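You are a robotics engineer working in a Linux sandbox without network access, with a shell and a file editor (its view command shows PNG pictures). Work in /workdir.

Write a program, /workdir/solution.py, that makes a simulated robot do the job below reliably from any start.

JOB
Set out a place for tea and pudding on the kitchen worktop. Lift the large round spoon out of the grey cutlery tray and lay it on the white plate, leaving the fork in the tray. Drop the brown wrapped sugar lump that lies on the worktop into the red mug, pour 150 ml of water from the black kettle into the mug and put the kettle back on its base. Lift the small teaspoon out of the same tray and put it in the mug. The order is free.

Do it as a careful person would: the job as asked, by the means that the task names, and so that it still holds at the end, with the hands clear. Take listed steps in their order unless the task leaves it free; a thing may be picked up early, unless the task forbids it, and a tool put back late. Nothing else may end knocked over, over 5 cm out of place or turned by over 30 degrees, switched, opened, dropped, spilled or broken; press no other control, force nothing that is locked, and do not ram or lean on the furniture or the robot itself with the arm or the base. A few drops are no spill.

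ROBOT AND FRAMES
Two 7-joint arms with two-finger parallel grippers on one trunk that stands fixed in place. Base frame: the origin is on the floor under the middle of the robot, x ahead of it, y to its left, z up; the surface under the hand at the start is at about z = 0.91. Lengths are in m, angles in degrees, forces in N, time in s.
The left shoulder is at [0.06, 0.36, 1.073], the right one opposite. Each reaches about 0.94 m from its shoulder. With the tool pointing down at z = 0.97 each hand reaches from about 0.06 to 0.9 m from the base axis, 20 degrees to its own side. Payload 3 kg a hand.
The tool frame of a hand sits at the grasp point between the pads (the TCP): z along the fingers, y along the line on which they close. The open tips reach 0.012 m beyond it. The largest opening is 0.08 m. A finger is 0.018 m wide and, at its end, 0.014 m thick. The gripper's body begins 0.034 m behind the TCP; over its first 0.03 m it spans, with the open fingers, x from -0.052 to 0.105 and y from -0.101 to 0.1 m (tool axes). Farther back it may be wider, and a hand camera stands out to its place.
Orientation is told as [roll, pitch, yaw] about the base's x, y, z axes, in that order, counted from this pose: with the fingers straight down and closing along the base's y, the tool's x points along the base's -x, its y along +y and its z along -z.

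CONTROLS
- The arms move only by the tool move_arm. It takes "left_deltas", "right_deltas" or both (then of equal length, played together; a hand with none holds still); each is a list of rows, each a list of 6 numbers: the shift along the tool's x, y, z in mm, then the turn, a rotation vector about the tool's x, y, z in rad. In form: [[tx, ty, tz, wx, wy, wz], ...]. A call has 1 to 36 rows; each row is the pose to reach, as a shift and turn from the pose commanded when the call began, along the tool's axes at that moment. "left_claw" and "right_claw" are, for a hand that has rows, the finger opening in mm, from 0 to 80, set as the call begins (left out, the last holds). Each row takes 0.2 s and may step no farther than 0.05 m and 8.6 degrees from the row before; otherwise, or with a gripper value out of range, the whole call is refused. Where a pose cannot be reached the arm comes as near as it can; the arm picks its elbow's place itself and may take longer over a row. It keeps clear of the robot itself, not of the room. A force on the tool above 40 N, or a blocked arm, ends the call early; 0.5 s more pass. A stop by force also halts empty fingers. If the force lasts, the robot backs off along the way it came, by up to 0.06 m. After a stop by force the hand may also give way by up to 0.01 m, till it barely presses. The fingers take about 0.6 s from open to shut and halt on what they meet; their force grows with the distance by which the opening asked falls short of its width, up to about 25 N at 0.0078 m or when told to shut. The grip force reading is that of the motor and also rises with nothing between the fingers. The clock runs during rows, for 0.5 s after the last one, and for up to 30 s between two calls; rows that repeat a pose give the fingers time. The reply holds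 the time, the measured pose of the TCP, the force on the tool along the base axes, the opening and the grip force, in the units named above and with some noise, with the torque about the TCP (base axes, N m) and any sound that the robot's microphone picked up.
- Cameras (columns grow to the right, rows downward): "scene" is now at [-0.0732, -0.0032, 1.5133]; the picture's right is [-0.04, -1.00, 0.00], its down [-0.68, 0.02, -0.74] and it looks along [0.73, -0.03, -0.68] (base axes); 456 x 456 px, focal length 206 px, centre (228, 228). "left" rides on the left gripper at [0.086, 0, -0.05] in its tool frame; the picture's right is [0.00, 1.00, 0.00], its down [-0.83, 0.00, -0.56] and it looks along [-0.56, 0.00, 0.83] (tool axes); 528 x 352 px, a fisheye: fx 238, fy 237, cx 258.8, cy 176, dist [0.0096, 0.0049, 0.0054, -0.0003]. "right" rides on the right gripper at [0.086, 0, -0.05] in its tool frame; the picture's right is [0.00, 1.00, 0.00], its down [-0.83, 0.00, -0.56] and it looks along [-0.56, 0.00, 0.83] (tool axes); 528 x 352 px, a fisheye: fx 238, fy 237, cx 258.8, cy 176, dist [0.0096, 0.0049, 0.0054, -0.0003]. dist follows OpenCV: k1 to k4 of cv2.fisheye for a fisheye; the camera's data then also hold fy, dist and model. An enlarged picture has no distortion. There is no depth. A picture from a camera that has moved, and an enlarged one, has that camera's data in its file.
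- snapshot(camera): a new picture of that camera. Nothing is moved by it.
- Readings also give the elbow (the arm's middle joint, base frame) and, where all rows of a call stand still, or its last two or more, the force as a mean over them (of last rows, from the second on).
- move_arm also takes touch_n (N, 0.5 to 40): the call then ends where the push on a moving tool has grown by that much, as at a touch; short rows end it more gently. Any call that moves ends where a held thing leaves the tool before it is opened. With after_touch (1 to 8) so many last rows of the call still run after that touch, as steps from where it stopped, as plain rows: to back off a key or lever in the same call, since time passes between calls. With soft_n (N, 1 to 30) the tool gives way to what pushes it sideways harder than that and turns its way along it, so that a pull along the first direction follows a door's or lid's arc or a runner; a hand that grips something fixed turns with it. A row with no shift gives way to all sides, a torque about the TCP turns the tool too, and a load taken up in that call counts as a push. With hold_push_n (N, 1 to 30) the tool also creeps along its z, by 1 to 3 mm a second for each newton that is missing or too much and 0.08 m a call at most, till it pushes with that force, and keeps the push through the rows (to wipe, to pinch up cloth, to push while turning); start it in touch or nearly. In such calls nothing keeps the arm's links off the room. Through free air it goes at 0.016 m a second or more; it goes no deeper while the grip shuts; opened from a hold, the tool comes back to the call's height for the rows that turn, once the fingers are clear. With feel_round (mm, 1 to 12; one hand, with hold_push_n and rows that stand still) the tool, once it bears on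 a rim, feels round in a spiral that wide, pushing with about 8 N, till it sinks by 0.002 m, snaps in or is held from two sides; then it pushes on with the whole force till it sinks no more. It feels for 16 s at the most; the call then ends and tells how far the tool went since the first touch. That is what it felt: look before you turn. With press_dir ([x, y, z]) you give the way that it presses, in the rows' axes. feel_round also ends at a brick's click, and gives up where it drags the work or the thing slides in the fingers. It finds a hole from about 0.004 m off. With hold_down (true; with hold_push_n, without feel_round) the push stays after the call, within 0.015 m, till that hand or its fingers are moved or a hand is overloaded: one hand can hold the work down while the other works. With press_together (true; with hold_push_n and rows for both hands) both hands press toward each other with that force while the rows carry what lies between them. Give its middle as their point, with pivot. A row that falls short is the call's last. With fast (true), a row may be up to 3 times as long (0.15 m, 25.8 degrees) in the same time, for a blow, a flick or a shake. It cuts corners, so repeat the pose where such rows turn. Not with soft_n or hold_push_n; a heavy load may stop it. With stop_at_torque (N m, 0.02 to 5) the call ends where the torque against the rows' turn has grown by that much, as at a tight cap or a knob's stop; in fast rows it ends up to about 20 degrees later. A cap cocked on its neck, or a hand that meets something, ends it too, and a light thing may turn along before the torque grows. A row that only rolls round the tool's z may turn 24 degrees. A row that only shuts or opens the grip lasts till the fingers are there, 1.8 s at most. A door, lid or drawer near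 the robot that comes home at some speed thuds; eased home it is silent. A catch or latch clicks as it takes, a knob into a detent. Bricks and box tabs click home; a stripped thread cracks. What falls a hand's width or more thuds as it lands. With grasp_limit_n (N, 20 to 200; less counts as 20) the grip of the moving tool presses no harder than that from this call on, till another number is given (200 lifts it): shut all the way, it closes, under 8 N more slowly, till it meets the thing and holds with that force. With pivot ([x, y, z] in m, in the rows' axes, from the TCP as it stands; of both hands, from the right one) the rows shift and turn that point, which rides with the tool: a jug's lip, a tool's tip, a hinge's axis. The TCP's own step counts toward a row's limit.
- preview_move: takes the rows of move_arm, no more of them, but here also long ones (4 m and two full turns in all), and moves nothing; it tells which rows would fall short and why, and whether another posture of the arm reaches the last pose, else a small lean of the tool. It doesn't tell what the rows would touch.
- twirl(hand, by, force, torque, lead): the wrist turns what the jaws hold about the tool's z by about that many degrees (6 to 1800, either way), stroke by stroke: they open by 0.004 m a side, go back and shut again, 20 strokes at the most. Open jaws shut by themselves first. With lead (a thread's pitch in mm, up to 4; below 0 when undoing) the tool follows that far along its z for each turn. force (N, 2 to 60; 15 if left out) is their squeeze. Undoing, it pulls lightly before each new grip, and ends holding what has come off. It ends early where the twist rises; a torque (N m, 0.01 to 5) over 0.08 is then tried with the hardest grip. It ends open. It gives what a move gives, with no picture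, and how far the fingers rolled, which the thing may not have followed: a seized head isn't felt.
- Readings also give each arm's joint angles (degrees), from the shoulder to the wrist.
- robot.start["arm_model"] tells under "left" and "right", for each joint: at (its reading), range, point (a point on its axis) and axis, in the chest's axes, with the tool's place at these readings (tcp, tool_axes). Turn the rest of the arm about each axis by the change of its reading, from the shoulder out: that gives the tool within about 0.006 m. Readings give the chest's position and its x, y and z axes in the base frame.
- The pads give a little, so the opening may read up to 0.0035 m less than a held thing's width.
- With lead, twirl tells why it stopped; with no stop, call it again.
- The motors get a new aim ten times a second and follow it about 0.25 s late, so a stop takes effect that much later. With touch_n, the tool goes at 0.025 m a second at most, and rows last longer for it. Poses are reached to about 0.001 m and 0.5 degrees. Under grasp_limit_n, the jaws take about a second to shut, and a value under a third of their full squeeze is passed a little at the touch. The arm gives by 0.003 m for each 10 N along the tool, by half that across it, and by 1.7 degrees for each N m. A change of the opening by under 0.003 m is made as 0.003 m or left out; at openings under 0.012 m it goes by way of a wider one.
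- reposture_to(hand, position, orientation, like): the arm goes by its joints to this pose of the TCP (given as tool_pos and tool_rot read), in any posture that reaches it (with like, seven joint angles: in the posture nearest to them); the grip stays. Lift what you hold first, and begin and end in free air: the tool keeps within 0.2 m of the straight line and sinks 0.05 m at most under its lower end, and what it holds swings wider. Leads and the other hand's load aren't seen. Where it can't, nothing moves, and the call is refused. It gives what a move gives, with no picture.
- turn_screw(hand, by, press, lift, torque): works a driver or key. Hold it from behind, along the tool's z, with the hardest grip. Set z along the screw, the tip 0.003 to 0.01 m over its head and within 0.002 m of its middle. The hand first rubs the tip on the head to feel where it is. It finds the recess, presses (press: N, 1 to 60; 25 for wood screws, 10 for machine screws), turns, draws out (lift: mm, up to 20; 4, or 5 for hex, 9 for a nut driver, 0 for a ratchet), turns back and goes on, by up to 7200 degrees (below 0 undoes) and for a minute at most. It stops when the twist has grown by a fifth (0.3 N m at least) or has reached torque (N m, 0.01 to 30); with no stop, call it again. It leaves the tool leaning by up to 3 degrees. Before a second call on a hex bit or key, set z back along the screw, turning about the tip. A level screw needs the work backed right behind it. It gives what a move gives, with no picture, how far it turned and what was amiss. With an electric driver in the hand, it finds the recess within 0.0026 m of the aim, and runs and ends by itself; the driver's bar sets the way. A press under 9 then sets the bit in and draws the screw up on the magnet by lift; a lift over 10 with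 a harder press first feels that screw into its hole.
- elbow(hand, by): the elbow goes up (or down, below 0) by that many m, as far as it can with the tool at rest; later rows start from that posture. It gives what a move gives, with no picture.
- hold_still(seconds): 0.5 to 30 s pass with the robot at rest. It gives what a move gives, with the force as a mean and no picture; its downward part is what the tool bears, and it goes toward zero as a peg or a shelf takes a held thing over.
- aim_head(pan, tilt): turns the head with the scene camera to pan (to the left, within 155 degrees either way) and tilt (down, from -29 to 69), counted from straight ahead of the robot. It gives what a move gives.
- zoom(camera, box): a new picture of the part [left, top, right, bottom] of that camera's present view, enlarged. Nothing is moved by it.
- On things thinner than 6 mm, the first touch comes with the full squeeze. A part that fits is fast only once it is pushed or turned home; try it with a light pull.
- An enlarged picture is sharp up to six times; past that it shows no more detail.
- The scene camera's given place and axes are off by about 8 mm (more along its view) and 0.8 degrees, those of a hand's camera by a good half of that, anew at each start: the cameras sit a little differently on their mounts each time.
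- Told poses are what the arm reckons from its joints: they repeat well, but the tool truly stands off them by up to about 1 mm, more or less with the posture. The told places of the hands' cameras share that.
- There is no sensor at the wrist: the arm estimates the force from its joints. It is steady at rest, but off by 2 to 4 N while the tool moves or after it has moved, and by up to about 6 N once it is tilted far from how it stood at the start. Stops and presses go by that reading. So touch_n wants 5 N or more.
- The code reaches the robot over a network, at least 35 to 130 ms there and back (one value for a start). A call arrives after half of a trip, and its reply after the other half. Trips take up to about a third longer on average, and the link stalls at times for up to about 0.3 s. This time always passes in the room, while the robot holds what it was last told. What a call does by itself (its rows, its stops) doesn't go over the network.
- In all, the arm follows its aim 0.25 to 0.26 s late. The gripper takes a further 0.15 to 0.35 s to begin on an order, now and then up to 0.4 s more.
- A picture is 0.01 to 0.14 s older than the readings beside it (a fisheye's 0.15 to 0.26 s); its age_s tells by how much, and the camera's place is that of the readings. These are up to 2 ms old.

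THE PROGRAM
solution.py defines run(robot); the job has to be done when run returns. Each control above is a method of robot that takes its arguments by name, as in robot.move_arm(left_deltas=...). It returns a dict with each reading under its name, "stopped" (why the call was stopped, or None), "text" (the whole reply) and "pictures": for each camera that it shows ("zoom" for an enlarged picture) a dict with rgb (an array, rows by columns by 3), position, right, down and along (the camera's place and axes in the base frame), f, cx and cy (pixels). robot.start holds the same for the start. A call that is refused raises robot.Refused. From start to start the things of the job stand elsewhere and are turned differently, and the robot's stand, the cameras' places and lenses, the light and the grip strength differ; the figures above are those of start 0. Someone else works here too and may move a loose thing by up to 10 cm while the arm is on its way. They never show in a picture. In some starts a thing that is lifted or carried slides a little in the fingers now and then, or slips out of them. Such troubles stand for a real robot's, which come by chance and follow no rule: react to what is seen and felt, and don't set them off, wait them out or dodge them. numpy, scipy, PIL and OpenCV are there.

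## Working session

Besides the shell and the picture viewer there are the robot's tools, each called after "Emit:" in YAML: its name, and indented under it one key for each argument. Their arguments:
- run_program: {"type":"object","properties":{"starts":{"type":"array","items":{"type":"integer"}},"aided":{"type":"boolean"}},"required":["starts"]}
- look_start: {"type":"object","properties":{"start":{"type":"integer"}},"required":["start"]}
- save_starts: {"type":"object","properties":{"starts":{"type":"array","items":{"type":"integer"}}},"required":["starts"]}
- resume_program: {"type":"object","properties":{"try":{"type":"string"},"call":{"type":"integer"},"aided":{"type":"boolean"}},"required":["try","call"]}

Start 0 reads:
t: 0.0
left_tool_pos: [0.4664, 0.1327, 1.278]
left_tool_rot: [-0.2, 0.1, -0.1]
left_contact_force: [0.0, 0.0, 0.0]
left_wrist_torque: [0.0, 0.0, 0.0]
left_width: 0.08
left_gripper_force: 0.1
left_joint angles: [18.4, -15.9, 9.0, 105.2, 2.6, 90.5, 26.9]
left_elbow: [0.048, 0.3501, 1.3992]
right_tool_pos: [0.4231, -0.2382, 1.2562]
right_tool_rot: [0.1, 0.0, -0.1]
right_contact_force: [0.0, 0.0, 0.0]
right_wrist_torque: [0.0, 0.0, 0.0]
right_width: 0.08
right_gripper_force: 0.0
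right_joint angles: [10.0, -30.9, 6.1, 121.6, 3.3, 89.1, 15.4]
right_elbow: [-0.032, -0.3672, 1.3859]
chest position: [0.0001, -0.0, 1.073]
chest axes: [[1.0, 0.0, 0.0], [0.0, 1.0, 0.0], [0.0, 0.0, 1.0]]
head pan, tilt: [-2.0, 42.7]
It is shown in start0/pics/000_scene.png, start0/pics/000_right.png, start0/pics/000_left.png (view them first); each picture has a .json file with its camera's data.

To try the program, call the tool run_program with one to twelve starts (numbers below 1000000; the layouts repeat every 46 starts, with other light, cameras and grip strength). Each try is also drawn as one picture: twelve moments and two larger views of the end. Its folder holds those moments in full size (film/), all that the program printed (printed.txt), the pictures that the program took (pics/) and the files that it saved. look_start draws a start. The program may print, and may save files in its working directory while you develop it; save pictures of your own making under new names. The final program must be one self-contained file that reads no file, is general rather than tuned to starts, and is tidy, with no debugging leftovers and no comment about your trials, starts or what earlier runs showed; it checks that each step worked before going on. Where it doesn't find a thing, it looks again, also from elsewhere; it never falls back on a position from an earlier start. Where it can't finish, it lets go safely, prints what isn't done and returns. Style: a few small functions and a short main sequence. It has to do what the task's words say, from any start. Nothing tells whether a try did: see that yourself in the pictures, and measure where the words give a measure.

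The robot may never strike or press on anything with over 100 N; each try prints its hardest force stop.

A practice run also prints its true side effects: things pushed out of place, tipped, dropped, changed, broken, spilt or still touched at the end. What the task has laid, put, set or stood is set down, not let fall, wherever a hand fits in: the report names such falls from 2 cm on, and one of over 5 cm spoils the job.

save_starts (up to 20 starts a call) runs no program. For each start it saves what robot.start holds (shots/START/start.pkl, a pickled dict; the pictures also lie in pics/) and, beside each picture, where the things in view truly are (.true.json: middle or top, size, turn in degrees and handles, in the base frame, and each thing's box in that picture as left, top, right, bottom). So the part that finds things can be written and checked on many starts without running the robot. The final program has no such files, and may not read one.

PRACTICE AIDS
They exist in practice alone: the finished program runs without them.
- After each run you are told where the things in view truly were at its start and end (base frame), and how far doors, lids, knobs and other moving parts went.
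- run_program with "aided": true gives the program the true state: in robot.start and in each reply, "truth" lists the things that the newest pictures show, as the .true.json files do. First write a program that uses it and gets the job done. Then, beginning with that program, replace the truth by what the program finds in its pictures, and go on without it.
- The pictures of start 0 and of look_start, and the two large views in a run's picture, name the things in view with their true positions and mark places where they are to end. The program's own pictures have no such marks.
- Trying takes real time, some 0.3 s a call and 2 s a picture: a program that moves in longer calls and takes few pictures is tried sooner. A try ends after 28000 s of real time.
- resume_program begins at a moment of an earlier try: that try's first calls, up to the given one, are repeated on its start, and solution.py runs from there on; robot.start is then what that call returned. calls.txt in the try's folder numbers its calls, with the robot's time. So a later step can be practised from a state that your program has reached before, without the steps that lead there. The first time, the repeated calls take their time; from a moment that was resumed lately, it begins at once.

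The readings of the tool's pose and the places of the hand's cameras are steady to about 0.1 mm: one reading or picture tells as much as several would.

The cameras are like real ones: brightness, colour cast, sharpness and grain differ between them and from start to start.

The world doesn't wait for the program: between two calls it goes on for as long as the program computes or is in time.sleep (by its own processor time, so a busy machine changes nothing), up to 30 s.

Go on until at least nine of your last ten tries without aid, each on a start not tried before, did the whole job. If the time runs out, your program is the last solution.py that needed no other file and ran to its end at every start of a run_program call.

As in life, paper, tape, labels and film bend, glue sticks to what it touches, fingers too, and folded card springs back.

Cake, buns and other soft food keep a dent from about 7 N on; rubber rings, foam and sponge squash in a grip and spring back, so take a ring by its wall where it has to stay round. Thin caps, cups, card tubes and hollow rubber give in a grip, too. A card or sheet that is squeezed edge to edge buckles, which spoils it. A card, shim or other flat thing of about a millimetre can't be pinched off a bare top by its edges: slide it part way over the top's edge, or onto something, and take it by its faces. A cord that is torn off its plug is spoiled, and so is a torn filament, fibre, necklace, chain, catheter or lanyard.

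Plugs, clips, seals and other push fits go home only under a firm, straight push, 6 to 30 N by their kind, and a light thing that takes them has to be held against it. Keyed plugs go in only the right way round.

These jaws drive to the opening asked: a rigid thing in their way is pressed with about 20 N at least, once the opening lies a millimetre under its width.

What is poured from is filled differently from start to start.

```bash
cd /workdir && ls -laR . | head -60 && cat start0/pics/*.json && nproc && free -g && python3 -c "import sys, numpy, scipy, cv2, PIL; print(sys.version, numpy.__version__, scipy.__version__, cv2.__version__, PIL.__version__)"; pip list 2>/dev/null
```

```text
.:
total 16
drwxr-xr-x  4 agent agent 4096 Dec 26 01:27 .
drwxr-xr-x 22 root  root  4096 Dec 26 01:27 ..
drwxr-xr-x  2 agent agent 4096 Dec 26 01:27 pics
drwxr-xr-x  3 agent agent 4096 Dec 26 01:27 start0

./pics:
total 8
drwxr-xr-x 2 agent agent 4096 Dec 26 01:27 .
drwxr-xr-x 4 agent agent 4096 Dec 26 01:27 ..

./start0:
total 12
drwxr-xr-x 3 agent agent 4096 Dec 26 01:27 .
drwxr-xr-x 4 agent agent 4096 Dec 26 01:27 ..
drwxr-xr-x 2 agent agent 4096 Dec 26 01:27 pics

./start0/pics:
total 864
drwxr-xr-x 2 agent agent   4096 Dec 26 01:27 .
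drwxr-xr-x 3 agent agent   4096 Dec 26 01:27 ..
-rw-r--r-- 1 agent agent    271 Jan  1  1970 000_left.json
-rw-r--r-- 1 agent agent 272091 Jan  1  1970 000_left.png
-rw-r--r-- 1 agent agent    271 Jan  1  1970 000_right.json
-rw-r--r-- 1 agent agent 254924 Jan  1  1970 000_right.png
-rw-r--r-- 1 agent agent    201 Jan  1  1970 000_scene.json
-rw-r--r-- 1 agent agent 329350 Jan  1  1970 000_scene.png
{"position": [0.3801, 0.1321, 1.3289], "right": [0.0003, 1.0, -0.0023], "down": [0.8273, 0.001, 0.5617], "along": [0.5617, -0.0021, -0.8273], "f": 238.0, "cx": 258.8, "cy": 176.0, "fy": 237.0, "dist": [0.0096, 0.0049, 0.0054, -0.0003], "model": "fisheye", "age_s": 0.227}{"position": [0.3378, -0.2392, 1.307], "right": [0.0022, 1.0, 0.0028], "down": [0.8266, -0.0034, 0.5628], "along": [0.5628, 0.0011, -0.8266], "f": 238.0, "cx": 258.8, "cy": 176.0, "fy": 237.0, "dist": [0.0096, 0.0049, 0.0054, -0.0003], "model": "fisheye", "age_s": 0.199}{"position": [-0.0732, -0.0032, 1.5133], "right": [-0.0357, -0.9994, 0.0], "down": [-0.6772, 0.0242, -0.7354], "along": [0.7349, -0.0262, -0.6776], "f": 205.8, "cx": 228.0, "cy": 228.0, "age_s": 0.025}2
               total        used        free      shared  buff/cache   available
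Mem:               3           0           3           0           0           3
Swap:              0           0           0
3.13.15 (main, Aug  5 2026, 12:25:43) [GCC 15.3.0] 2.3.5 1.16.1 4.12.0 12.3.0
```

View /workdir/start0/pics/000_scene.png

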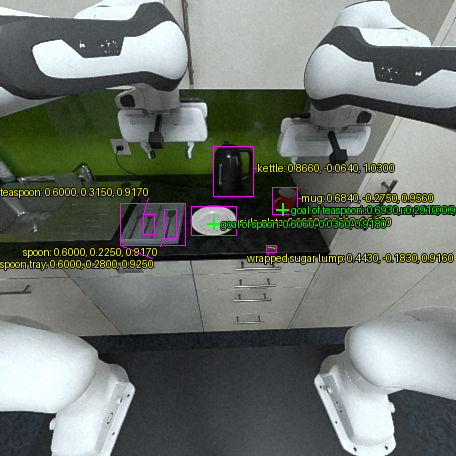

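View /workdir/start0/pics/000_left.png

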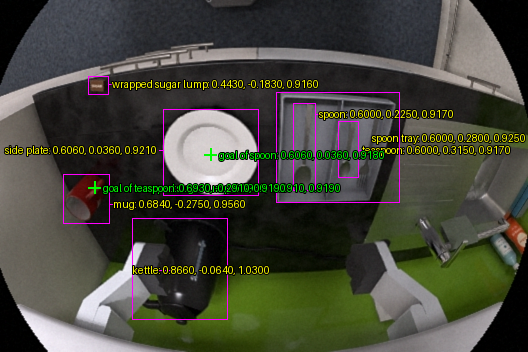

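View /workdir/start0/pics/000_right.png

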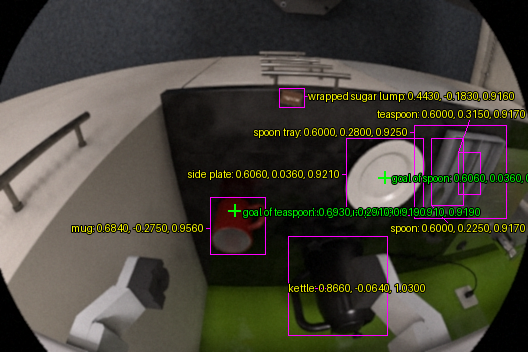

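Emit:
save_starts:
  starts: [0,1,2,3,4,5,6,7,8,9,10,11,12,13,14,15,16,17,18,19]

```text
shots/0: start.pkl, pics/000_scene.true.json, pics/000_right.true.json, pics/000_left.true.json
shots/1: start.pkl, pics/000_scene.true.json, pics/000_right.true.json, pics/000_left.true.json
shots/2: start.pkl, pics/000_scene.true.json, pics/000_right.true.json, pics/000_left.true.json
shots/3: start.pkl, pics/000_scene.true.json, pics/000_right.true.json, pics/000_left.true.json
shots/4: start.pkl, pics/000_scene.true.json, pics/000_right.true.json, pics/000_left.true.json
shots/5: start.pkl, pics/000_scene.true.json, pics/000_right.true.json, pics/000_left.true.json
shots/6: start.pkl, pics/000_scene.true.json, pics/000_right.true.json, pics/000_left.true.json
shots/7: start.pkl, pics/000_scene.true.json, pics/000_right.true.json, pics/000_left.true.json
shots/8: start.pkl, pics/000_scene.true.json, pics/000_right.true.json, pics/000_left.true.json
shots/9: start.pkl, pics/000_scene.true.json, pics/000_right.true.json, pics/000_left.true.json
shots/10: start.pkl, pics/000_scene.true.json, pics/000_right.true.json, pics/000_left.true.json
shots/11: start.pkl, pics/000_scene.true.json, pics/000_right.true.json, pics/000_left.true.json
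shots/12: start.pkl, pics/000_scene.true.json, pics/000_right.true.json, pics/000_left.true.json
shots/13: start.pkl, pics/000_scene.true.json, pics/000_right.true.json, pics/000_left.true.json
shots/14: start.pkl, pics/000_scene.true.json, pics/000_right.true.json, pics/000_left.true.json
shots/15: start.pkl, pics/000_scene.true.json, pics/000_right.true.json, pics/000_left.true.json
shots/16: start.pkl, pics/000_scene.true.json, pics/000_right.true.json, pics/000_left.true.json
shots/17: start.pkl, pics/000_scene.true.json, pics/000_right.true.json, pics/000_left.true.json
shots/18: start.pkl, pics/000_scene.true.json, pics/000_right.true.json, pics/000_left.true.json
shots/19: start.pkl, pics/000_scene.true.json, pics/000_right.true.json, pics/000_left.true.json
```

Emit:
look_start:
  start: 1

```text
t: 0.0
left_tool_pos: [0.4577, 0.1588, 1.2895]
left_tool_rot: [-0.1, 0.1, 0.1]
left_contact_force: [0.0, 0.0, 0.0]
left_wrist_torque: [0.0, 0.0, 0.0]
left_width: 0.08
left_gripper_force: 0.0
left_joint angles: [14.5, -18.9, 9.8, 106.2, 3.3, 92.5, 24.0]
left_elbow: [0.032, 0.353, 1.398]
right_tool_pos: [0.435, -0.2135, 1.2664]
right_tool_rot: [0.0, 0.0, 0.0]
right_contact_force: [0.0, 0.0, 0.0]
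right_wrist_torque: [0.0, 0.0, 0.0]
right_width: 0.08
right_gripper_force: 0.0
right_joint angles: [10.6, -27.3, 7.9, 117.1, 3.7, 89.9, 17.7]
right_elbow: [-0.013, -0.362, 1.3912]
chest position: [0.0001, -0.0001, 1.073]
chest axes: [[1.0, 0.0, 0.0], [0.0, 1.0, 0.0], [0.0, 0.0, 1.0]]
head pan, tilt: [-4.1, 36.3]
pictures: runs/002_start1/pics/000_scene.png, runs/002_start1/pics/000_right.png, runs/002_start1/pics/000_left.png
```

```bash
cd /workdir && cat shots/0/pics/000_scene.true.json; echo; cat shots/0/pics/000_left.true.json; echo; python3 -c "
import pickle
d=pickle.load(open('shots/0/start.pkl','rb'))
for k,v in d.items():
    if k=='pictures':
        for c,p in v.items(): print(c,{a:(b if a!='rgb' else b.shape) for a,b in p.items()})
    else: print(k,':',v)
"
```

```text
{"time_s": 0.0, "things": [{"name": "spoon", "centre": [0.6, 0.225, 0.917], "size": [0.19, 0.034, 0.006], "yaw": 0.0, "tilt": 0, "foot_top_z": [0.914, 0.92], "box": [164, 209, 176, 238]}, {"name": "side plate", "centre": [0.606, 0.036, 0.921], "size": [0.19, 0.19, 0.022], "yaw": 86.0, "tilt": 0, "foot_top_z": [0.91, 0.932], "box": [191, 206, 236, 235]}, {"name": "wrapped sugar lump", "centre": [0.443, -0.183, 0.916], "size": [0.034, 0.022, 0.012], "yaw": 79.0, "tilt": 0, "foot_top_z": [0.91, 0.922], "box": [266, 245, 276, 252]}, {"name": "mug", "centre": [0.684, -0.275, 0.956], "size": [0.117, 0.078, 0.092], "yaw": 120.0, "tilt": 0, "foot_top_z": [0.91, 1.002], "handles": [[0.658, -0.231, 0.962]], "box": [272, 187, 297, 214]}, {"name": "kettle", "centre": [0.866, -0.064, 1.03], "size": [0.206, 0.148, 0.208], "yaw": -78.0, "tilt": 0, "foot_top_z": [0.926, 1.134], "handles": [[0.884, -0.149, 1.049]], "box": [213, 146, 253, 196]}, {"name": "teaspoon", "centre": [0.6, 0.315, 0.917], "size": [0.13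, 0.023, 0.006], "yaw": 0.0, "tilt": 0, "foot_top_z": [0.914, 0.92], "box": [143, 214, 154, 234]}, {"name": "spoon tray", "centre": [0.6, 0.28, 0.925], "size": [0.215, 0.23, 0.03], "yaw": 90.0, "tilt": 0, "foot_top_z": [0.91, 0.94], "box": [120, 203, 185, 245]}]}
{"time_s": 0.0, "things": [{"name": "spoon", "centre": [0.6, 0.225, 0.917], "size": [0.19, 0.034, 0.006], "yaw": 0.0, "tilt": 0, "foot_top_z": [0.914, 0.92], "box": [293, 103, 315, 190]}, {"name": "side plate", "centre": [0.606, 0.036, 0.921], "size": [0.19, 0.19, 0.022], "yaw": 86.0, "tilt": 0, "foot_top_z": [0.91, 0.932], "box": [163, 109, 258, 195]}, {"name": "wrapped sugar lump", "centre": [0.443, -0.183, 0.916], "size": [0.034, 0.022, 0.012], "yaw": 79.0, "tilt": 0, "foot_top_z": [0.91, 0.922], "box": [88, 76, 108, 94]}, {"name": "mug", "centre": [0.684, -0.275, 0.956], "size": [0.117, 0.078, 0.092], "yaw": 120.0, "tilt": 0, "foot_top_z": [0.91, 1.002], "handles": [[0.658, -0.231, 0.962]], "box": [63, 174, 109, 223]}, {"name": "kettle", "centre": [0.866, -0.064, 1.03], "size": [0.206, 0.148, 0.208], "yaw": -78.0, "tilt": 0, "foot_top_z": [0.926, 1.134], "handles": [[0.884, -0.149, 1.049]], "box": [132, 218, 227, 319]}, {"name": "teaspoon", "centre": [0.6, 0.315, 0.917], "size": [0.13, 0.023, 0.006], "yaw": 0.0, "tilt": 0, "foot_top_z": [0.914, 0.92], "box": [338, 121, 358, 177]}, {"name": "spoon tray", "centre": [0.6, 0.28, 0.925], "size": [0.215, 0.23, 0.03], "yaw": 90.0, "tilt": 0, "foot_top_z": [0.91, 0.94], "box": [276, 92, 399, 202]}]}
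stopped : None
text : t: 0.0
left_tool_pos: [0.4664, 0.1327, 1.278]
left_tool_rot: [-0.2, 0.1, -0.1]
left_contact_force: [0.0, 0.0, 0.0]
left_wrist_torque: [0.0, 0.0, 0.0]
left_width: 0.08
left_gripper_force: 0.1
left_joint angles: [18.4, -15.9, 9.0, 105.2, 2.6, 90.5, 26.9]
left_elbow: [0.048, 0.3501, 1.3992]
right_tool_pos: [0.4231, -0.2382, 1.2562]
right_tool_rot: [0.1, 0.0, -0.1]
right_contact_force: [0.0, 0.0, 0.0]
right_wrist_torque: [0.0, 0.0, 0.0]
right_width: 0.08
right_gripper_force: 0.0
right_joint angles: [10.0, -30.9, 6.1, 121.6, 3.3, 89.1, 15.4]
right_elbow: [-0.032, -0.3672, 1.3859]
chest position: [0.0001, -0.0, 1.073]
chest axes: [[1.0, 0.0, 0.0], [0.0, 1.0, 0.0], [0.0, 0.0, 1.0]]
head pan, tilt: [-2.0, 42.7]
t : 0.0
left_tool_pos : [0.4664, 0.1327, 1.278]
left_tool_rot : [-0.2, 0.1, -0.1]
left_contact_force : [0.0, 0.0, 0.0]
left_wrist_torque : [0.0, 0.0, 0.0]
left_width : 0.08
left_gripper_force : 0.1
left_joint angles : [18.4, -15.9, 9.0, 105.2, 2.6, 90.5, 26.9]
left_elbow : [0.048, 0.3501, 1.3992]
right_tool_pos : [0.4231, -0.2382, 1.2562]
right_tool_rot : [0.1, 0.0, -0.1]
right_contact_force : [0.0, 0.0, 0.0]
right_wrist_torque : [0.0, 0.0, 0.0]
right_width : 0.08
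right_gripper_force : 0.0
right_joint angles : [10.0, -30.9, 6.1, 121.6, 3.3, 89.1, 15.4]
right_elbow : [-0.032, -0.3672, 1.3859]
chest position : [0.0001, -0.0, 1.073]
chest axes : [[1.0, 0.0, 0.0], [0.0, 1.0, 0.0], [0.0, 0.0, 1.0]]
head pan, tilt : [-2.0, 42.7]
scene {'position': array([-0.0732, -0.0032,  1.5133]), 'right': array([-0.0357, -0.9994,  0.    ]), 'down': array([-0.6772,  0.0242, -0.7354]), 'along': array([ 0.7349, -0.0262, -0.6776]), 'f': 205.8, 'cx': 228.0, 'cy': 228.0, 'age_s': 0.025, 'rgb': (456, 456, 3)}
right {'position': array([ 0.3378, -0.2392,  1.307 ]), 'right': array([0.0022, 1.    , 0.0028]), 'down': array([ 0.8266, -0.0034,  0.5628]), 'along': array([ 0.5628,  0.0011, -0.8266]), 'f': 238.0, 'cx': 258.8, 'cy': 176.0, 'fy': 237.0, 'dist': array([ 0.0096,  0.0049,  0.0054, -0.0003]), 'model': 'fisheye', 'age_s': 0.199, 'rgb': (352, 528, 3)}
left {'position': array([0.3801, 0.1321, 1.3289]), 'right': array([ 3.0e-04,  1.0e+00, -2.3e-03]), 'down': array([0.8273, 0.001 , 0.5617]), 'along': array([ 0.5617, -0.0021, -0.8273]), 'f': 238.0, 'cx': 258.8, 'cy': 176.0, 'fy': 237.0, 'dist': array([ 0.0096,  0.0049,  0.0054, -0.0003]), 'model': 'fisheye', 'age_s': 0.227, 'rgb': (352, 528, 3)}
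arm_model : {'left': {'at': [18.36, -15.89, 8.96, 105.23, 2.62, 90.47, 26.94], 'range': [[-164.0, 164.0], [-99.0, 99.0], [-164.0, 164.0], [6.0, 174.0], [-164.0, 164.0], [-33.0, 179.0], [-209.0, 119.0]], 'point': [[0.06, 0.36, 0.0], [0.06, 0.36, 0.0], [-0.0221, 0.3873, 0.3039], [0.0482, 0.3504, 0.3262], [0.3881, 0.1732, 0.4119], [0.3881, 0.1732, 0.4119], [0.4664, 0.1329, 0.3049]], 'axis': [[0.0, 0.0, -1.0], [0.315, 0.9491, 0.0], [0.2598, -0.0862, -0.9618], [0.4533, 0.8903, 0.0426], [-0.891, 0.454, -0.0084], [0.4541, 0.891, -0.0031], [0.0012, 0.0029, 1.0]], 'slides': [False, False, False, False, False, False, False], 'tcp': [0.4663, 0.1327, 0.2049], 'tool_axes': [[-1.0, 0.0011, 0.0012], [0.0011, 1.0, -0.0029], [-0.0012, -0.0029, -1.0]]}, 'right': {'at': [10.03, -30.95, 6.12, 121.64, 3.26, 89.12, 15.39], 'range': [[-164.0, 164.0], [-99.0, 99.0], [-164.0, 164.0], [6.0, 174.0], [-164.0, 164.0], [-33.0, 179.0], [-209.0, 119.0]], 'point': [[0.06, -0.36, 0.0], [0.06, -0.36, 0.0], [-0.1, -0.3883, 0.271], [-0.0323, -0.3674, 0.3132], [0.3382, -0.2618, 0.39], [0.3382, -0.2618, 0.39], [0.4231, -0.2384, 0.2831]], 'axis': [[0.0, 0.0, 1.0], [-0.1742, 0.9847, 0.0], [-0.5064, -0.0896, 0.8576], [-0.2632, 0.9632, -0.0548], [0.9647, 0.2628, -0.0145], [-0.2628, 0.9648, 0.002], [0.0003, 0.0022, -1.0]], 'slides': [False, False, False, False, False, False, False], 'tcp': [0.4231, -0.2382, 0.1831], 'tool_axes': [[-1.0, 0.0026, -0.0003], [0.0026, 1.0, 0.0022], [0.0003, 0.0022, -1.0]]}}
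```

Emit:
save_starts:
  starts: [20,21,22,23,24,25,26,27,28,29,30,31,32,33,34,35,36,37,38,39]

```text
shots/20: start.pkl, pics/000_scene.true.json, pics/000_right.true.json, pics/000_left.true.json
shots/21: start.pkl, pics/000_scene.true.json, pics/000_right.true.json, pics/000_left.true.json
shots/22: start.pkl, pics/000_scene.true.json, pics/000_right.true.json, pics/000_left.true.json
shots/23: start.pkl, pics/000_scene.true.json, pics/000_right.true.json, pics/000_left.true.json
shots/24: start.pkl, pics/000_scene.true.json, pics/000_right.true.json, pics/000_left.true.json
shots/25: start.pkl, pics/000_scene.true.json, pics/000_right.true.json, pics/000_left.true.json
shots/26: start.pkl, pics/000_scene.true.json, pics/000_right.true.json, pics/000_left.true.json
shots/27: start.pkl, pics/000_scene.true.json, pics/000_right.true.json, pics/000_left.true.json
shots/28: start.pkl, pics/000_scene.true.json, pics/000_right.true.json, pics/000_left.true.json
shots/29: start.pkl, pics/000_scene.true.json, pics/000_right.true.json, pics/000_left.true.json
shots/30: start.pkl, pics/000_scene.true.json, pics/000_right.true.json, pics/000_left.true.json
shots/31: start.pkl, pics/000_scene.true.json, pics/000_right.true.json, pics/000_left.true.json
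shots/32: start.pkl, pics/000_scene.true.json, pics/000_right.true.json, pics/000_left.true.json
shots/33: start.pkl, pics/000_scene.true.json, pics/000_right.true.json, pics/000_left.true.json
shots/34: start.pkl, pics/000_scene.true.json, pics/000_right.true.json, pics/000_left.true.json
shots/35: start.pkl, pics/000_scene.true.json, pics/000_right.true.json, pics/000_left.true.json
shots/36: start.pkl, pics/000_scene.true.json, pics/000_right.true.json, pics/000_left.true.json
shots/37: start.pkl, pics/000_scene.true.json, pics/000_right.true.json, pics/000_left.true.json
shots/38: start.pkl, pics/000_scene.true.json, pics/000_right.true.json, pics/000_left.true.json
shots/39: start.pkl, pics/000_scene.true.json, pics/000_right.true.json, pics/000_left.true.json
```

Emit:
save_starts:
  starts: [40,41,42,43,44,45]

```text
shots/40: start.pkl, pics/000_scene.true.json, pics/000_right.true.json, pics/000_left.true.json
shots/41: start.pkl, pics/000_scene.true.json, pics/000_right.true.json, pics/000_left.true.json
shots/42: start.pkl, pics/000_scene.true.json, pics/000_right.true.json, pics/000_left.true.json
shots/43: start.pkl, pics/000_scene.true.json, pics/000_right.true.json, pics/000_left.true.json
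shots/44: start.pkl, pics/000_scene.true.json, pics/000_right.true.json, pics/000_left.true.json
shots/45: start.pkl, pics/000_scene.true.json, pics/000_right.true.json, pics/000_left.true.json
```

```bash
cd /workdir && cat > layouts.py <<'E'
import json,pickle,glob
for s in range(46):
    th={}
    for c in ['scene','left','right']:
        for t in json.load(open(f'shots/{s}/pics/000_{c}.true.json'))['things']:
            th[t['name']]=t
    d=pickle.load(open(f'shots/{s}/start.pkl','rb'))
    out=f'{s:2d} '
    for n,k in [('spoon tray','tray'),('spoon','sp'),('teaspoon','tsp'),('side plate','pl'),('wrapped sugar lump','su'),('mug','mug'),('kettle','ket')]:
        t=th.get(n)
        if t is None: out+=f'{k}: None | '; continue
        out+=f"{k} {t['centre'][0]:.2f},{t['centre'][1]:+.2f},{t['yaw']:+4.0f}|"
    print(out, [n for n in th if n not in ('spoon tray','spoon','teaspoon','side plate','wrapped sugar lump','mug','kettle')])
print()
for s in range(46):
    th={}
    for c in ['scene','left','right']:
        for t in json.load(open(f'shots/{s}/pics/000_{c}.true.json'))['things']:
            th[t['name']]=t
    d=pickle.load(open(f'shots/{s}/start.pkl','rb'))
    print(s,[ (t['size'],t['foot_top_z'][0]) for n,t in sorted(th.items())], d['head pan, tilt'])
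E
python3 layouts.py
```

```text
 0 tray 0.60,+0.28, +90|sp 0.60,+0.23,  +0|tsp 0.60,+0.32,  +0|pl 0.61,+0.04, +86|su 0.44,-0.18, +79|mug 0.68,-0.28,+120|ket 0.87,-0.06, -78| []
 1 tray 0.45,+0.23, +90|sp 0.45,+0.17,  +0|tsp 0.45,+0.27,  +0|pl 0.41,-0.01,  +0|su 0.53,-0.39,+120|mug 0.52,-0.19, +64|ket 0.72,-0.11, -78| ['kettle lid', 'kettle switch', 'fork']
 2 tray 0.60,+0.18, +90|sp 0.60,+0.12,  +0|tsp 0.60,+0.21,  +0|pl 0.64,-0.04,+179|su 0.49,-0.29,-145|mug 0.68,-0.34,+142|ket 0.87,-0.16, -78| ['kettle lid', 'kettle switch']
 3 tray 0.60,+0.38, +90|sp 0.60,+0.33,  +0|tsp 0.60,+0.41,  +0|pl 0.63,+0.15, +86|su 0.60,-0.18, -59|mug 0.70,-0.25,-117|ket 0.87,+0.04, -78| ['kettle lid', 'fork', 'kettle switch']
 4 tray 0.50,+0.18, +90|sp 0.50,+0.12,  +0|tsp 0.50,+0.21,  +0|pl 0.53,-0.07, +77|su 0.63,-0.45, +41|mug 0.52,-0.28, -43|ket 0.77,-0.16, -78| ['kettle lid', 'kettle switch', 'fork']
 5 tray 0.50,-0.02, +90|sp 0.50,-0.07,  +0|tsp 0.50,+0.01,  +0|pl 0.42,-0.27, -87|su 0.53,-0.41,-159|mug 0.54,-0.63,+106|ket 0.77,-0.36, -78| ['fork', 'kettle lid', 'kettle switch']
 6 tray 0.37,+0.62,+135|sp 0.41,+0.58, +45|tsp 0.34,+0.65, +45|pl 0.51,+0.41, +54|su 0.86,+0.21,+156|mug 0.70,+0.11,+129|ket 0.80,+0.57, -33| ['fork', 'kettle lid']
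 7 tray 0.65,+0.33, +90|sp 0.65,+0.28,  +0|tsp 0.65,+0.36,  +0|pl 0.59,+0.07, +85|su 0.81,-0.28,-115|mug 0.65,-0.20,-167|ket 0.92,-0.01, -78| ['fork']
 8 tray 0.55,+0.28, +90|sp 0.55,+0.23,  +0|tsp 0.55,+0.32,  +0|pl 0.52,-0.03, +71|su 0.58,-0.19,-134|mug 0.62,-0.33,-137|ket 0.82,-0.06, -78| ['kettle lid', 'kettle switch', 'fork', 'kettle base']
 9 tray 0.45,+0.03, +90|sp 0.45,-0.03,  +0|tsp 0.45,+0.07,  +0|pl 0.37,-0.20, +94|su 0.52,-0.61, +96|mug 0.36,-0.41, +40|ket 0.72,-0.31, -78| ['kettle lid', 'fork', 'kettle switch', 'kettle base']
10 tray: None | sp 0.60,+0.23,  +0|tsp 0.60,+0.32,  +0|pl 0.51,-0.01,-173|su 0.49,-0.28,+178|mug 0.73,-0.29,-135|ket 0.87,-0.06, -78| ['kettle lid', 'kettle switch']
11 tray 0.60,+0.28, +90|sp 0.60,+0.23,  +0|tsp 0.60,+0.32,  +0|pl 0.59,+0.03, -13|su 0.66,-0.23,+178|mug 0.54,-0.30, +27|ket 0.87,-0.06, -78| ['kettle lid', 'kettle switch', 'fork']
12 tray 0.40,+0.18, +90|sp 0.40,+0.12,  +0|tsp 0.40,+0.21,  +0|pl 0.31,-0.09,  -8|su 0.37,-0.45, +84|mug 0.42,-0.27, +32|ket 0.67,-0.16, -78| ['kettle lid']
13 tray 0.50,+0.08, +90|sp 0.50,+0.03,  +0|tsp 0.50,+0.12,  +0|pl 0.51,-0.16, +87|su 0.45,-0.49,+121|mug 0.41,-0.38, +87|ket 0.77,-0.26, -78| []
14 tray 0.50,+0.18, +90|sp 0.50,+0.12,  +0|tsp 0.50,+0.21,  +0|pl 0.46,-0.06,  +0|su 0.53,-0.25, -62|mug 0.39,-0.25, -12|ket 0.77,-0.16, -78| ['fork', 'kettle lid', 'kettle cord']
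15 tray 0.55,+0.23, +90|sp 0.55,+0.17,  +0|tsp 0.55,+0.27,  +0|pl 0.47,-0.00,+175|su 0.58,-0.34,-112|mug 0.61,-0.18,-146|ket 0.82,-0.11, -78| ['kettle lid']
16 tray: None | sp 0.60,+0.33,  +0|tsp 0.60,+0.41,  +0|pl 0.60,+0.15, +89|su 0.60,-0.29,+167|mug 0.67,-0.12, +70|ket 0.87,+0.04, -78| []
17 tray 0.50,+0.08, +90|sp 0.50,+0.03,  +0|tsp 0.50,+0.12,  +0|pl 0.50,-0.19,  -7|su 0.63,-0.49,-127|mug 0.46,-0.57,+179|ket 0.77,-0.26, -78| []
18 tray 0.60,+0.28, +90|sp 0.60,+0.23,  +0|tsp 0.60,+0.32,  +0|pl 0.63,+0.04, +77|su 0.67,-0.31, -35|mug 0.54,-0.17,  -7|ket 0.87,-0.06, -78| ['fork', 'kettle lid', 'kettle switch']
19 tray 0.60,+0.28, +90|sp 0.60,+0.23,  +0|tsp 0.60,+0.32,  +0|pl 0.60,+0.04, -17|su 0.74,-0.32, -81|mug 0.67,-0.23,-171|ket 0.87,-0.06, -78| ['kettle lid', 'kettle switch']
20 tray 0.60,+0.33, +90|sp 0.60,+0.28,  +0|tsp 0.60,+0.36,  +0|pl 0.59,+0.09, -21|su 0.45,-0.32,-162|mug 0.62,-0.27,-179|ket 0.87,-0.01, -78| ['kettle lid', 'fork', 'kettle switch']
21 tray 0.45,+0.23, +90|sp 0.45,+0.17,  +0|tsp 0.45,+0.27,  +0|pl 0.40,-0.01, +71|su 0.61,-0.31, -75|mug 0.37,-0.23,-176|ket 0.72,-0.11, -78| ['kettle lid', 'kettle switch']
22 tray 0.55,+0.23, +90|sp 0.55,+0.17,  +0|tsp 0.55,+0.27,  +0|pl 0.55,-0.02,-120|su 0.64,-0.23, -38|mug 0.43,-0.34,+106|ket 0.82,-0.11, -78| ['kettle lid', 'fork']
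23 tray 0.65,+0.33, +90|sp 0.65,+0.28,  +0|tsp 0.65,+0.36,  +0|pl 0.69,+0.02, +98|su 0.52,-0.09, -93|mug 0.62,-0.28, -98|ket 0.92,-0.01, -78| ['kettle lid', 'kettle switch']
24 tray 0.55,+0.23, +90|sp 0.55,+0.17,  +0|tsp 0.55,+0.27,  +0|pl 0.51,-0.01,  +0|su 0.65,-0.32, +42|mug 0.50,-0.18, -25|ket 0.82,-0.11, -78| ['fork', 'kettle lid']
25 tray 0.60,+0.38, +90|sp 0.60,+0.33,  +0|tsp 0.60,+0.41,  +0|pl 0.56,+0.14,  +0|su 0.65,+0.00,  +5|mug 0.74,-0.22,+138|ket 0.87,+0.04, -78| ['kettle lid', 'kettle switch', 'fork']
26 tray 0.60,+0.28, +90|sp 0.60,+0.23,  +0|tsp 0.60,+0.32,  +0|pl 0.51,+0.04, +90|su 0.51,-0.29, +48|mug 0.64,-0.14,-114|ket 0.87,-0.06, -78| ['kettle lid', 'kettle switch']
27 tray 0.45,+0.23, +90|sp 0.45,+0.17,  +0|tsp 0.45,+0.27,  +0|pl 0.43,+0.00, -90|su 0.50,-0.28, -34|mug 0.47,-0.17,  -1|ket 0.72,-0.11, -78| ['kettle lid', 'fork', 'kettle switch']
28 tray 0.60,+0.28, +90|sp 0.60,+0.23,  +0|tsp 0.60,+0.32,  +0|pl 0.56,+0.04,  +0|su 0.63,-0.26,-101|mug 0.66,-0.15,-152|ket 0.87,-0.06, -78| ['fork']
29 tray 0.55,+0.23, +90|sp 0.55,+0.17,  +0|tsp 0.55,+0.27,  +0|pl 0.48,-0.02, -14|su 0.53,-0.40, +63|mug 0.48,-0.23, -27|ket 0.82,-0.11, -78| ['fork', 'kettle lid', 'kettle switch']
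30 tray 0.60,+0.38, +90|sp 0.60,+0.33,  +0|tsp 0.60,+0.41,  +0|pl 0.57,+0.15,  +8|su 0.78,-0.20, -36|mug 0.49,-0.25,+132|ket 0.87,+0.04, -78| ['fork', 'kettle lid']
31 tray 0.40,+0.08, +90|sp 0.40,+0.03,  +0|tsp 0.40,+0.12,  +0|pl 0.37,-0.21,-165|su 0.54,-0.41, +16|mug 0.49,-0.55, +21|ket 0.67,-0.26, -78| ['kettle lid']
32 tray 0.55,+0.23, +90|sp 0.55,+0.17,  +0|tsp 0.55,+0.27,  +0|pl 0.49,-0.04,+131|su 0.56,-0.37, +24|mug 0.46,-0.35,-159|ket 0.82,-0.11, -78| ['kettle lid', 'kettle switch']
33 tray 0.55,+0.23, +90|sp 0.55,+0.17,  +0|tsp 0.55,+0.27,  +0|pl 0.57,-0.03,+174|su 0.43,-0.26,+179|mug 0.66,-0.32,-100|ket 0.82,-0.11, -78| ['kettle lid', 'kettle switch', 'fork']
34 tray 0.60,+0.33, +90|sp 0.60,+0.28,  +0|tsp 0.60,+0.36,  +0|pl 0.57,+0.07,  -4|su 0.48,-0.19, +41|mug 0.63,-0.14,-132|ket 0.87,-0.01, -78| ['fork', 'kettle lid']
35 tray 0.60,+0.28, +90|sp 0.60,+0.23,  +0|tsp 0.60,+0.32,  +0|pl 0.63,+0.04, -15|su 0.70,-0.30,+160|mug 0.60,-0.34, -75|ket 0.87,-0.06, -78| ['kettle lid', 'kettle switch']
36 tray 0.55,+0.03, +90|sp 0.55,-0.03,  +0|tsp 0.55,+0.07,  +0|pl 0.53,-0.25,  -3|su 0.51,-0.48, +42|mug 0.56,-0.62,-172|ket 0.82,-0.31, -78| ['kettle lid', 'kettle switch']
37 tray 0.60,+0.33, +90|sp 0.60,+0.28,  +0|tsp 0.60,+0.36,  +0|pl 0.61,+0.09, +88|su 0.49,-0.07, -98|mug 0.62,-0.10,-114|ket 0.87,-0.01, -78| ['fork', 'kettle lid']
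38 tray 0.55,+0.23, +90|sp 0.55,+0.17,  +0|tsp 0.55,+0.27,  +0|pl 0.54,-0.02, -97|su 0.58,-0.38, -93|mug 0.61,-0.22, +57|ket 0.82,-0.11, -78| ['kettle lid', 'fork', 'kettle switch']
39 tray 0.60,+0.28, +90|sp 0.60,+0.23,  +0|tsp 0.60,+0.32,  +0|pl 0.56,+0.02,+135|su 0.46,-0.26,  +3|mug 0.67,-0.19,-153|ket 0.87,-0.06, -78| []
40 tray 0.45,+0.23, +90|sp 0.45,+0.17,  +0|tsp 0.45,+0.27,  +0|pl 0.41,-0.01,  +0|su 0.51,-0.31,+165|mug 0.50,-0.19, +52|ket 0.72,-0.11, -78| ['kettle lid', 'kettle switch']
41 tray 0.60,+0.33, +90|sp 0.60,+0.28,  +0|tsp 0.60,+0.36,  +0|pl 0.56,+0.09,  +0|su 0.47,-0.21, -96|mug 0.65,-0.11, -36|ket 0.87,-0.01, -78| ['kettle lid', 'kettle switch', 'fork']
42 tray 0.45,+0.13, +90|sp 0.45,+0.07,  +0|tsp 0.45,+0.17,  +0|pl 0.45,-0.16,+146|su 0.61,-0.40,-161|mug 0.42,-0.51,-168|ket 0.72,-0.21, -78| ['kettle lid', 'kettle switch']
43 tray: None | sp 0.60,+0.28,  +0|tsp 0.60,+0.36,  +0|pl 0.53,+0.06,-169|su 0.53,-0.28, -33|mug 0.65,-0.18, +17|ket 0.87,-0.01, -78| ['kettle lid', 'kettle switch']
44 tray 0.60,+0.33, +90|sp 0.60,+0.28,  +0|tsp 0.60,+0.36,  +0|pl 0.59,+0.06,  +4|su 0.73,-0.32, +67|mug 0.64,-0.12,+124|ket 0.87,-0.01, -78| ['fork', 'kettle lid']
45 tray 0.51,+0.48,+135|sp 0.55,+0.44, +45|tsp 0.48,+0.51, +45|pl 0.69,+0.24,+128|su 0.92,+0.12, -83|mug 0.91,-0.01,+111|ket 0.94,+0.43, -33| ['fork', 'dishwasher rinse key']

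0 [([0.206, 0.148, 0.208], 0.926), ([0.117, 0.078, 0.092], 0.91), ([0.19, 0.19, 0.022], 0.91), ([0.19, 0.034, 0.006], 0.914), ([0.215, 0.23, 0.03], 0.91), ([0.13, 0.023, 0.006], 0.914), ([0.034, 0.022, 0.012], 0.91)] [-2.0, 42.7]Traceback (most recent call last):
  File "/workdir/layouts.py", line 21, in <module>
    print(s,[ (t['size'],t['foot_top_z'][0]) for n,t in sorted(th.items())], d['head pan, tilt'])
               ~^^^^^^^^
KeyError: 'size'
```

```bash
cd /workdir && mkdir -p mine && python3 -c "
import pickle,numpy as np,cv2
for k in range(0,46,12):
    ims=[]
    for s in range(k,k+12):
        if s<46:
            im=pickle.load(open(f'shots/{s}/start.pkl','rb'))['pictures']['scene']['rgb'][100:330,60:400].copy()
            im=cv2.resize(im,None,fx=1.5,fy=1.5,interpolation=cv2.INTER_CUBIC)
            cv2.putText(im,str(s),(5,20),0,0.7,(255,255,0),2)
        else: im=np.zeros_like(im)
        ims.append(im)
    g=np.vstack([np.hstack(ims[i:i+3]) for i in range(0,12,3)])
    cv2.imwrite(f'mine/scenes{k}.png',g[...,::-1])
"
```

```text
(no output)
```

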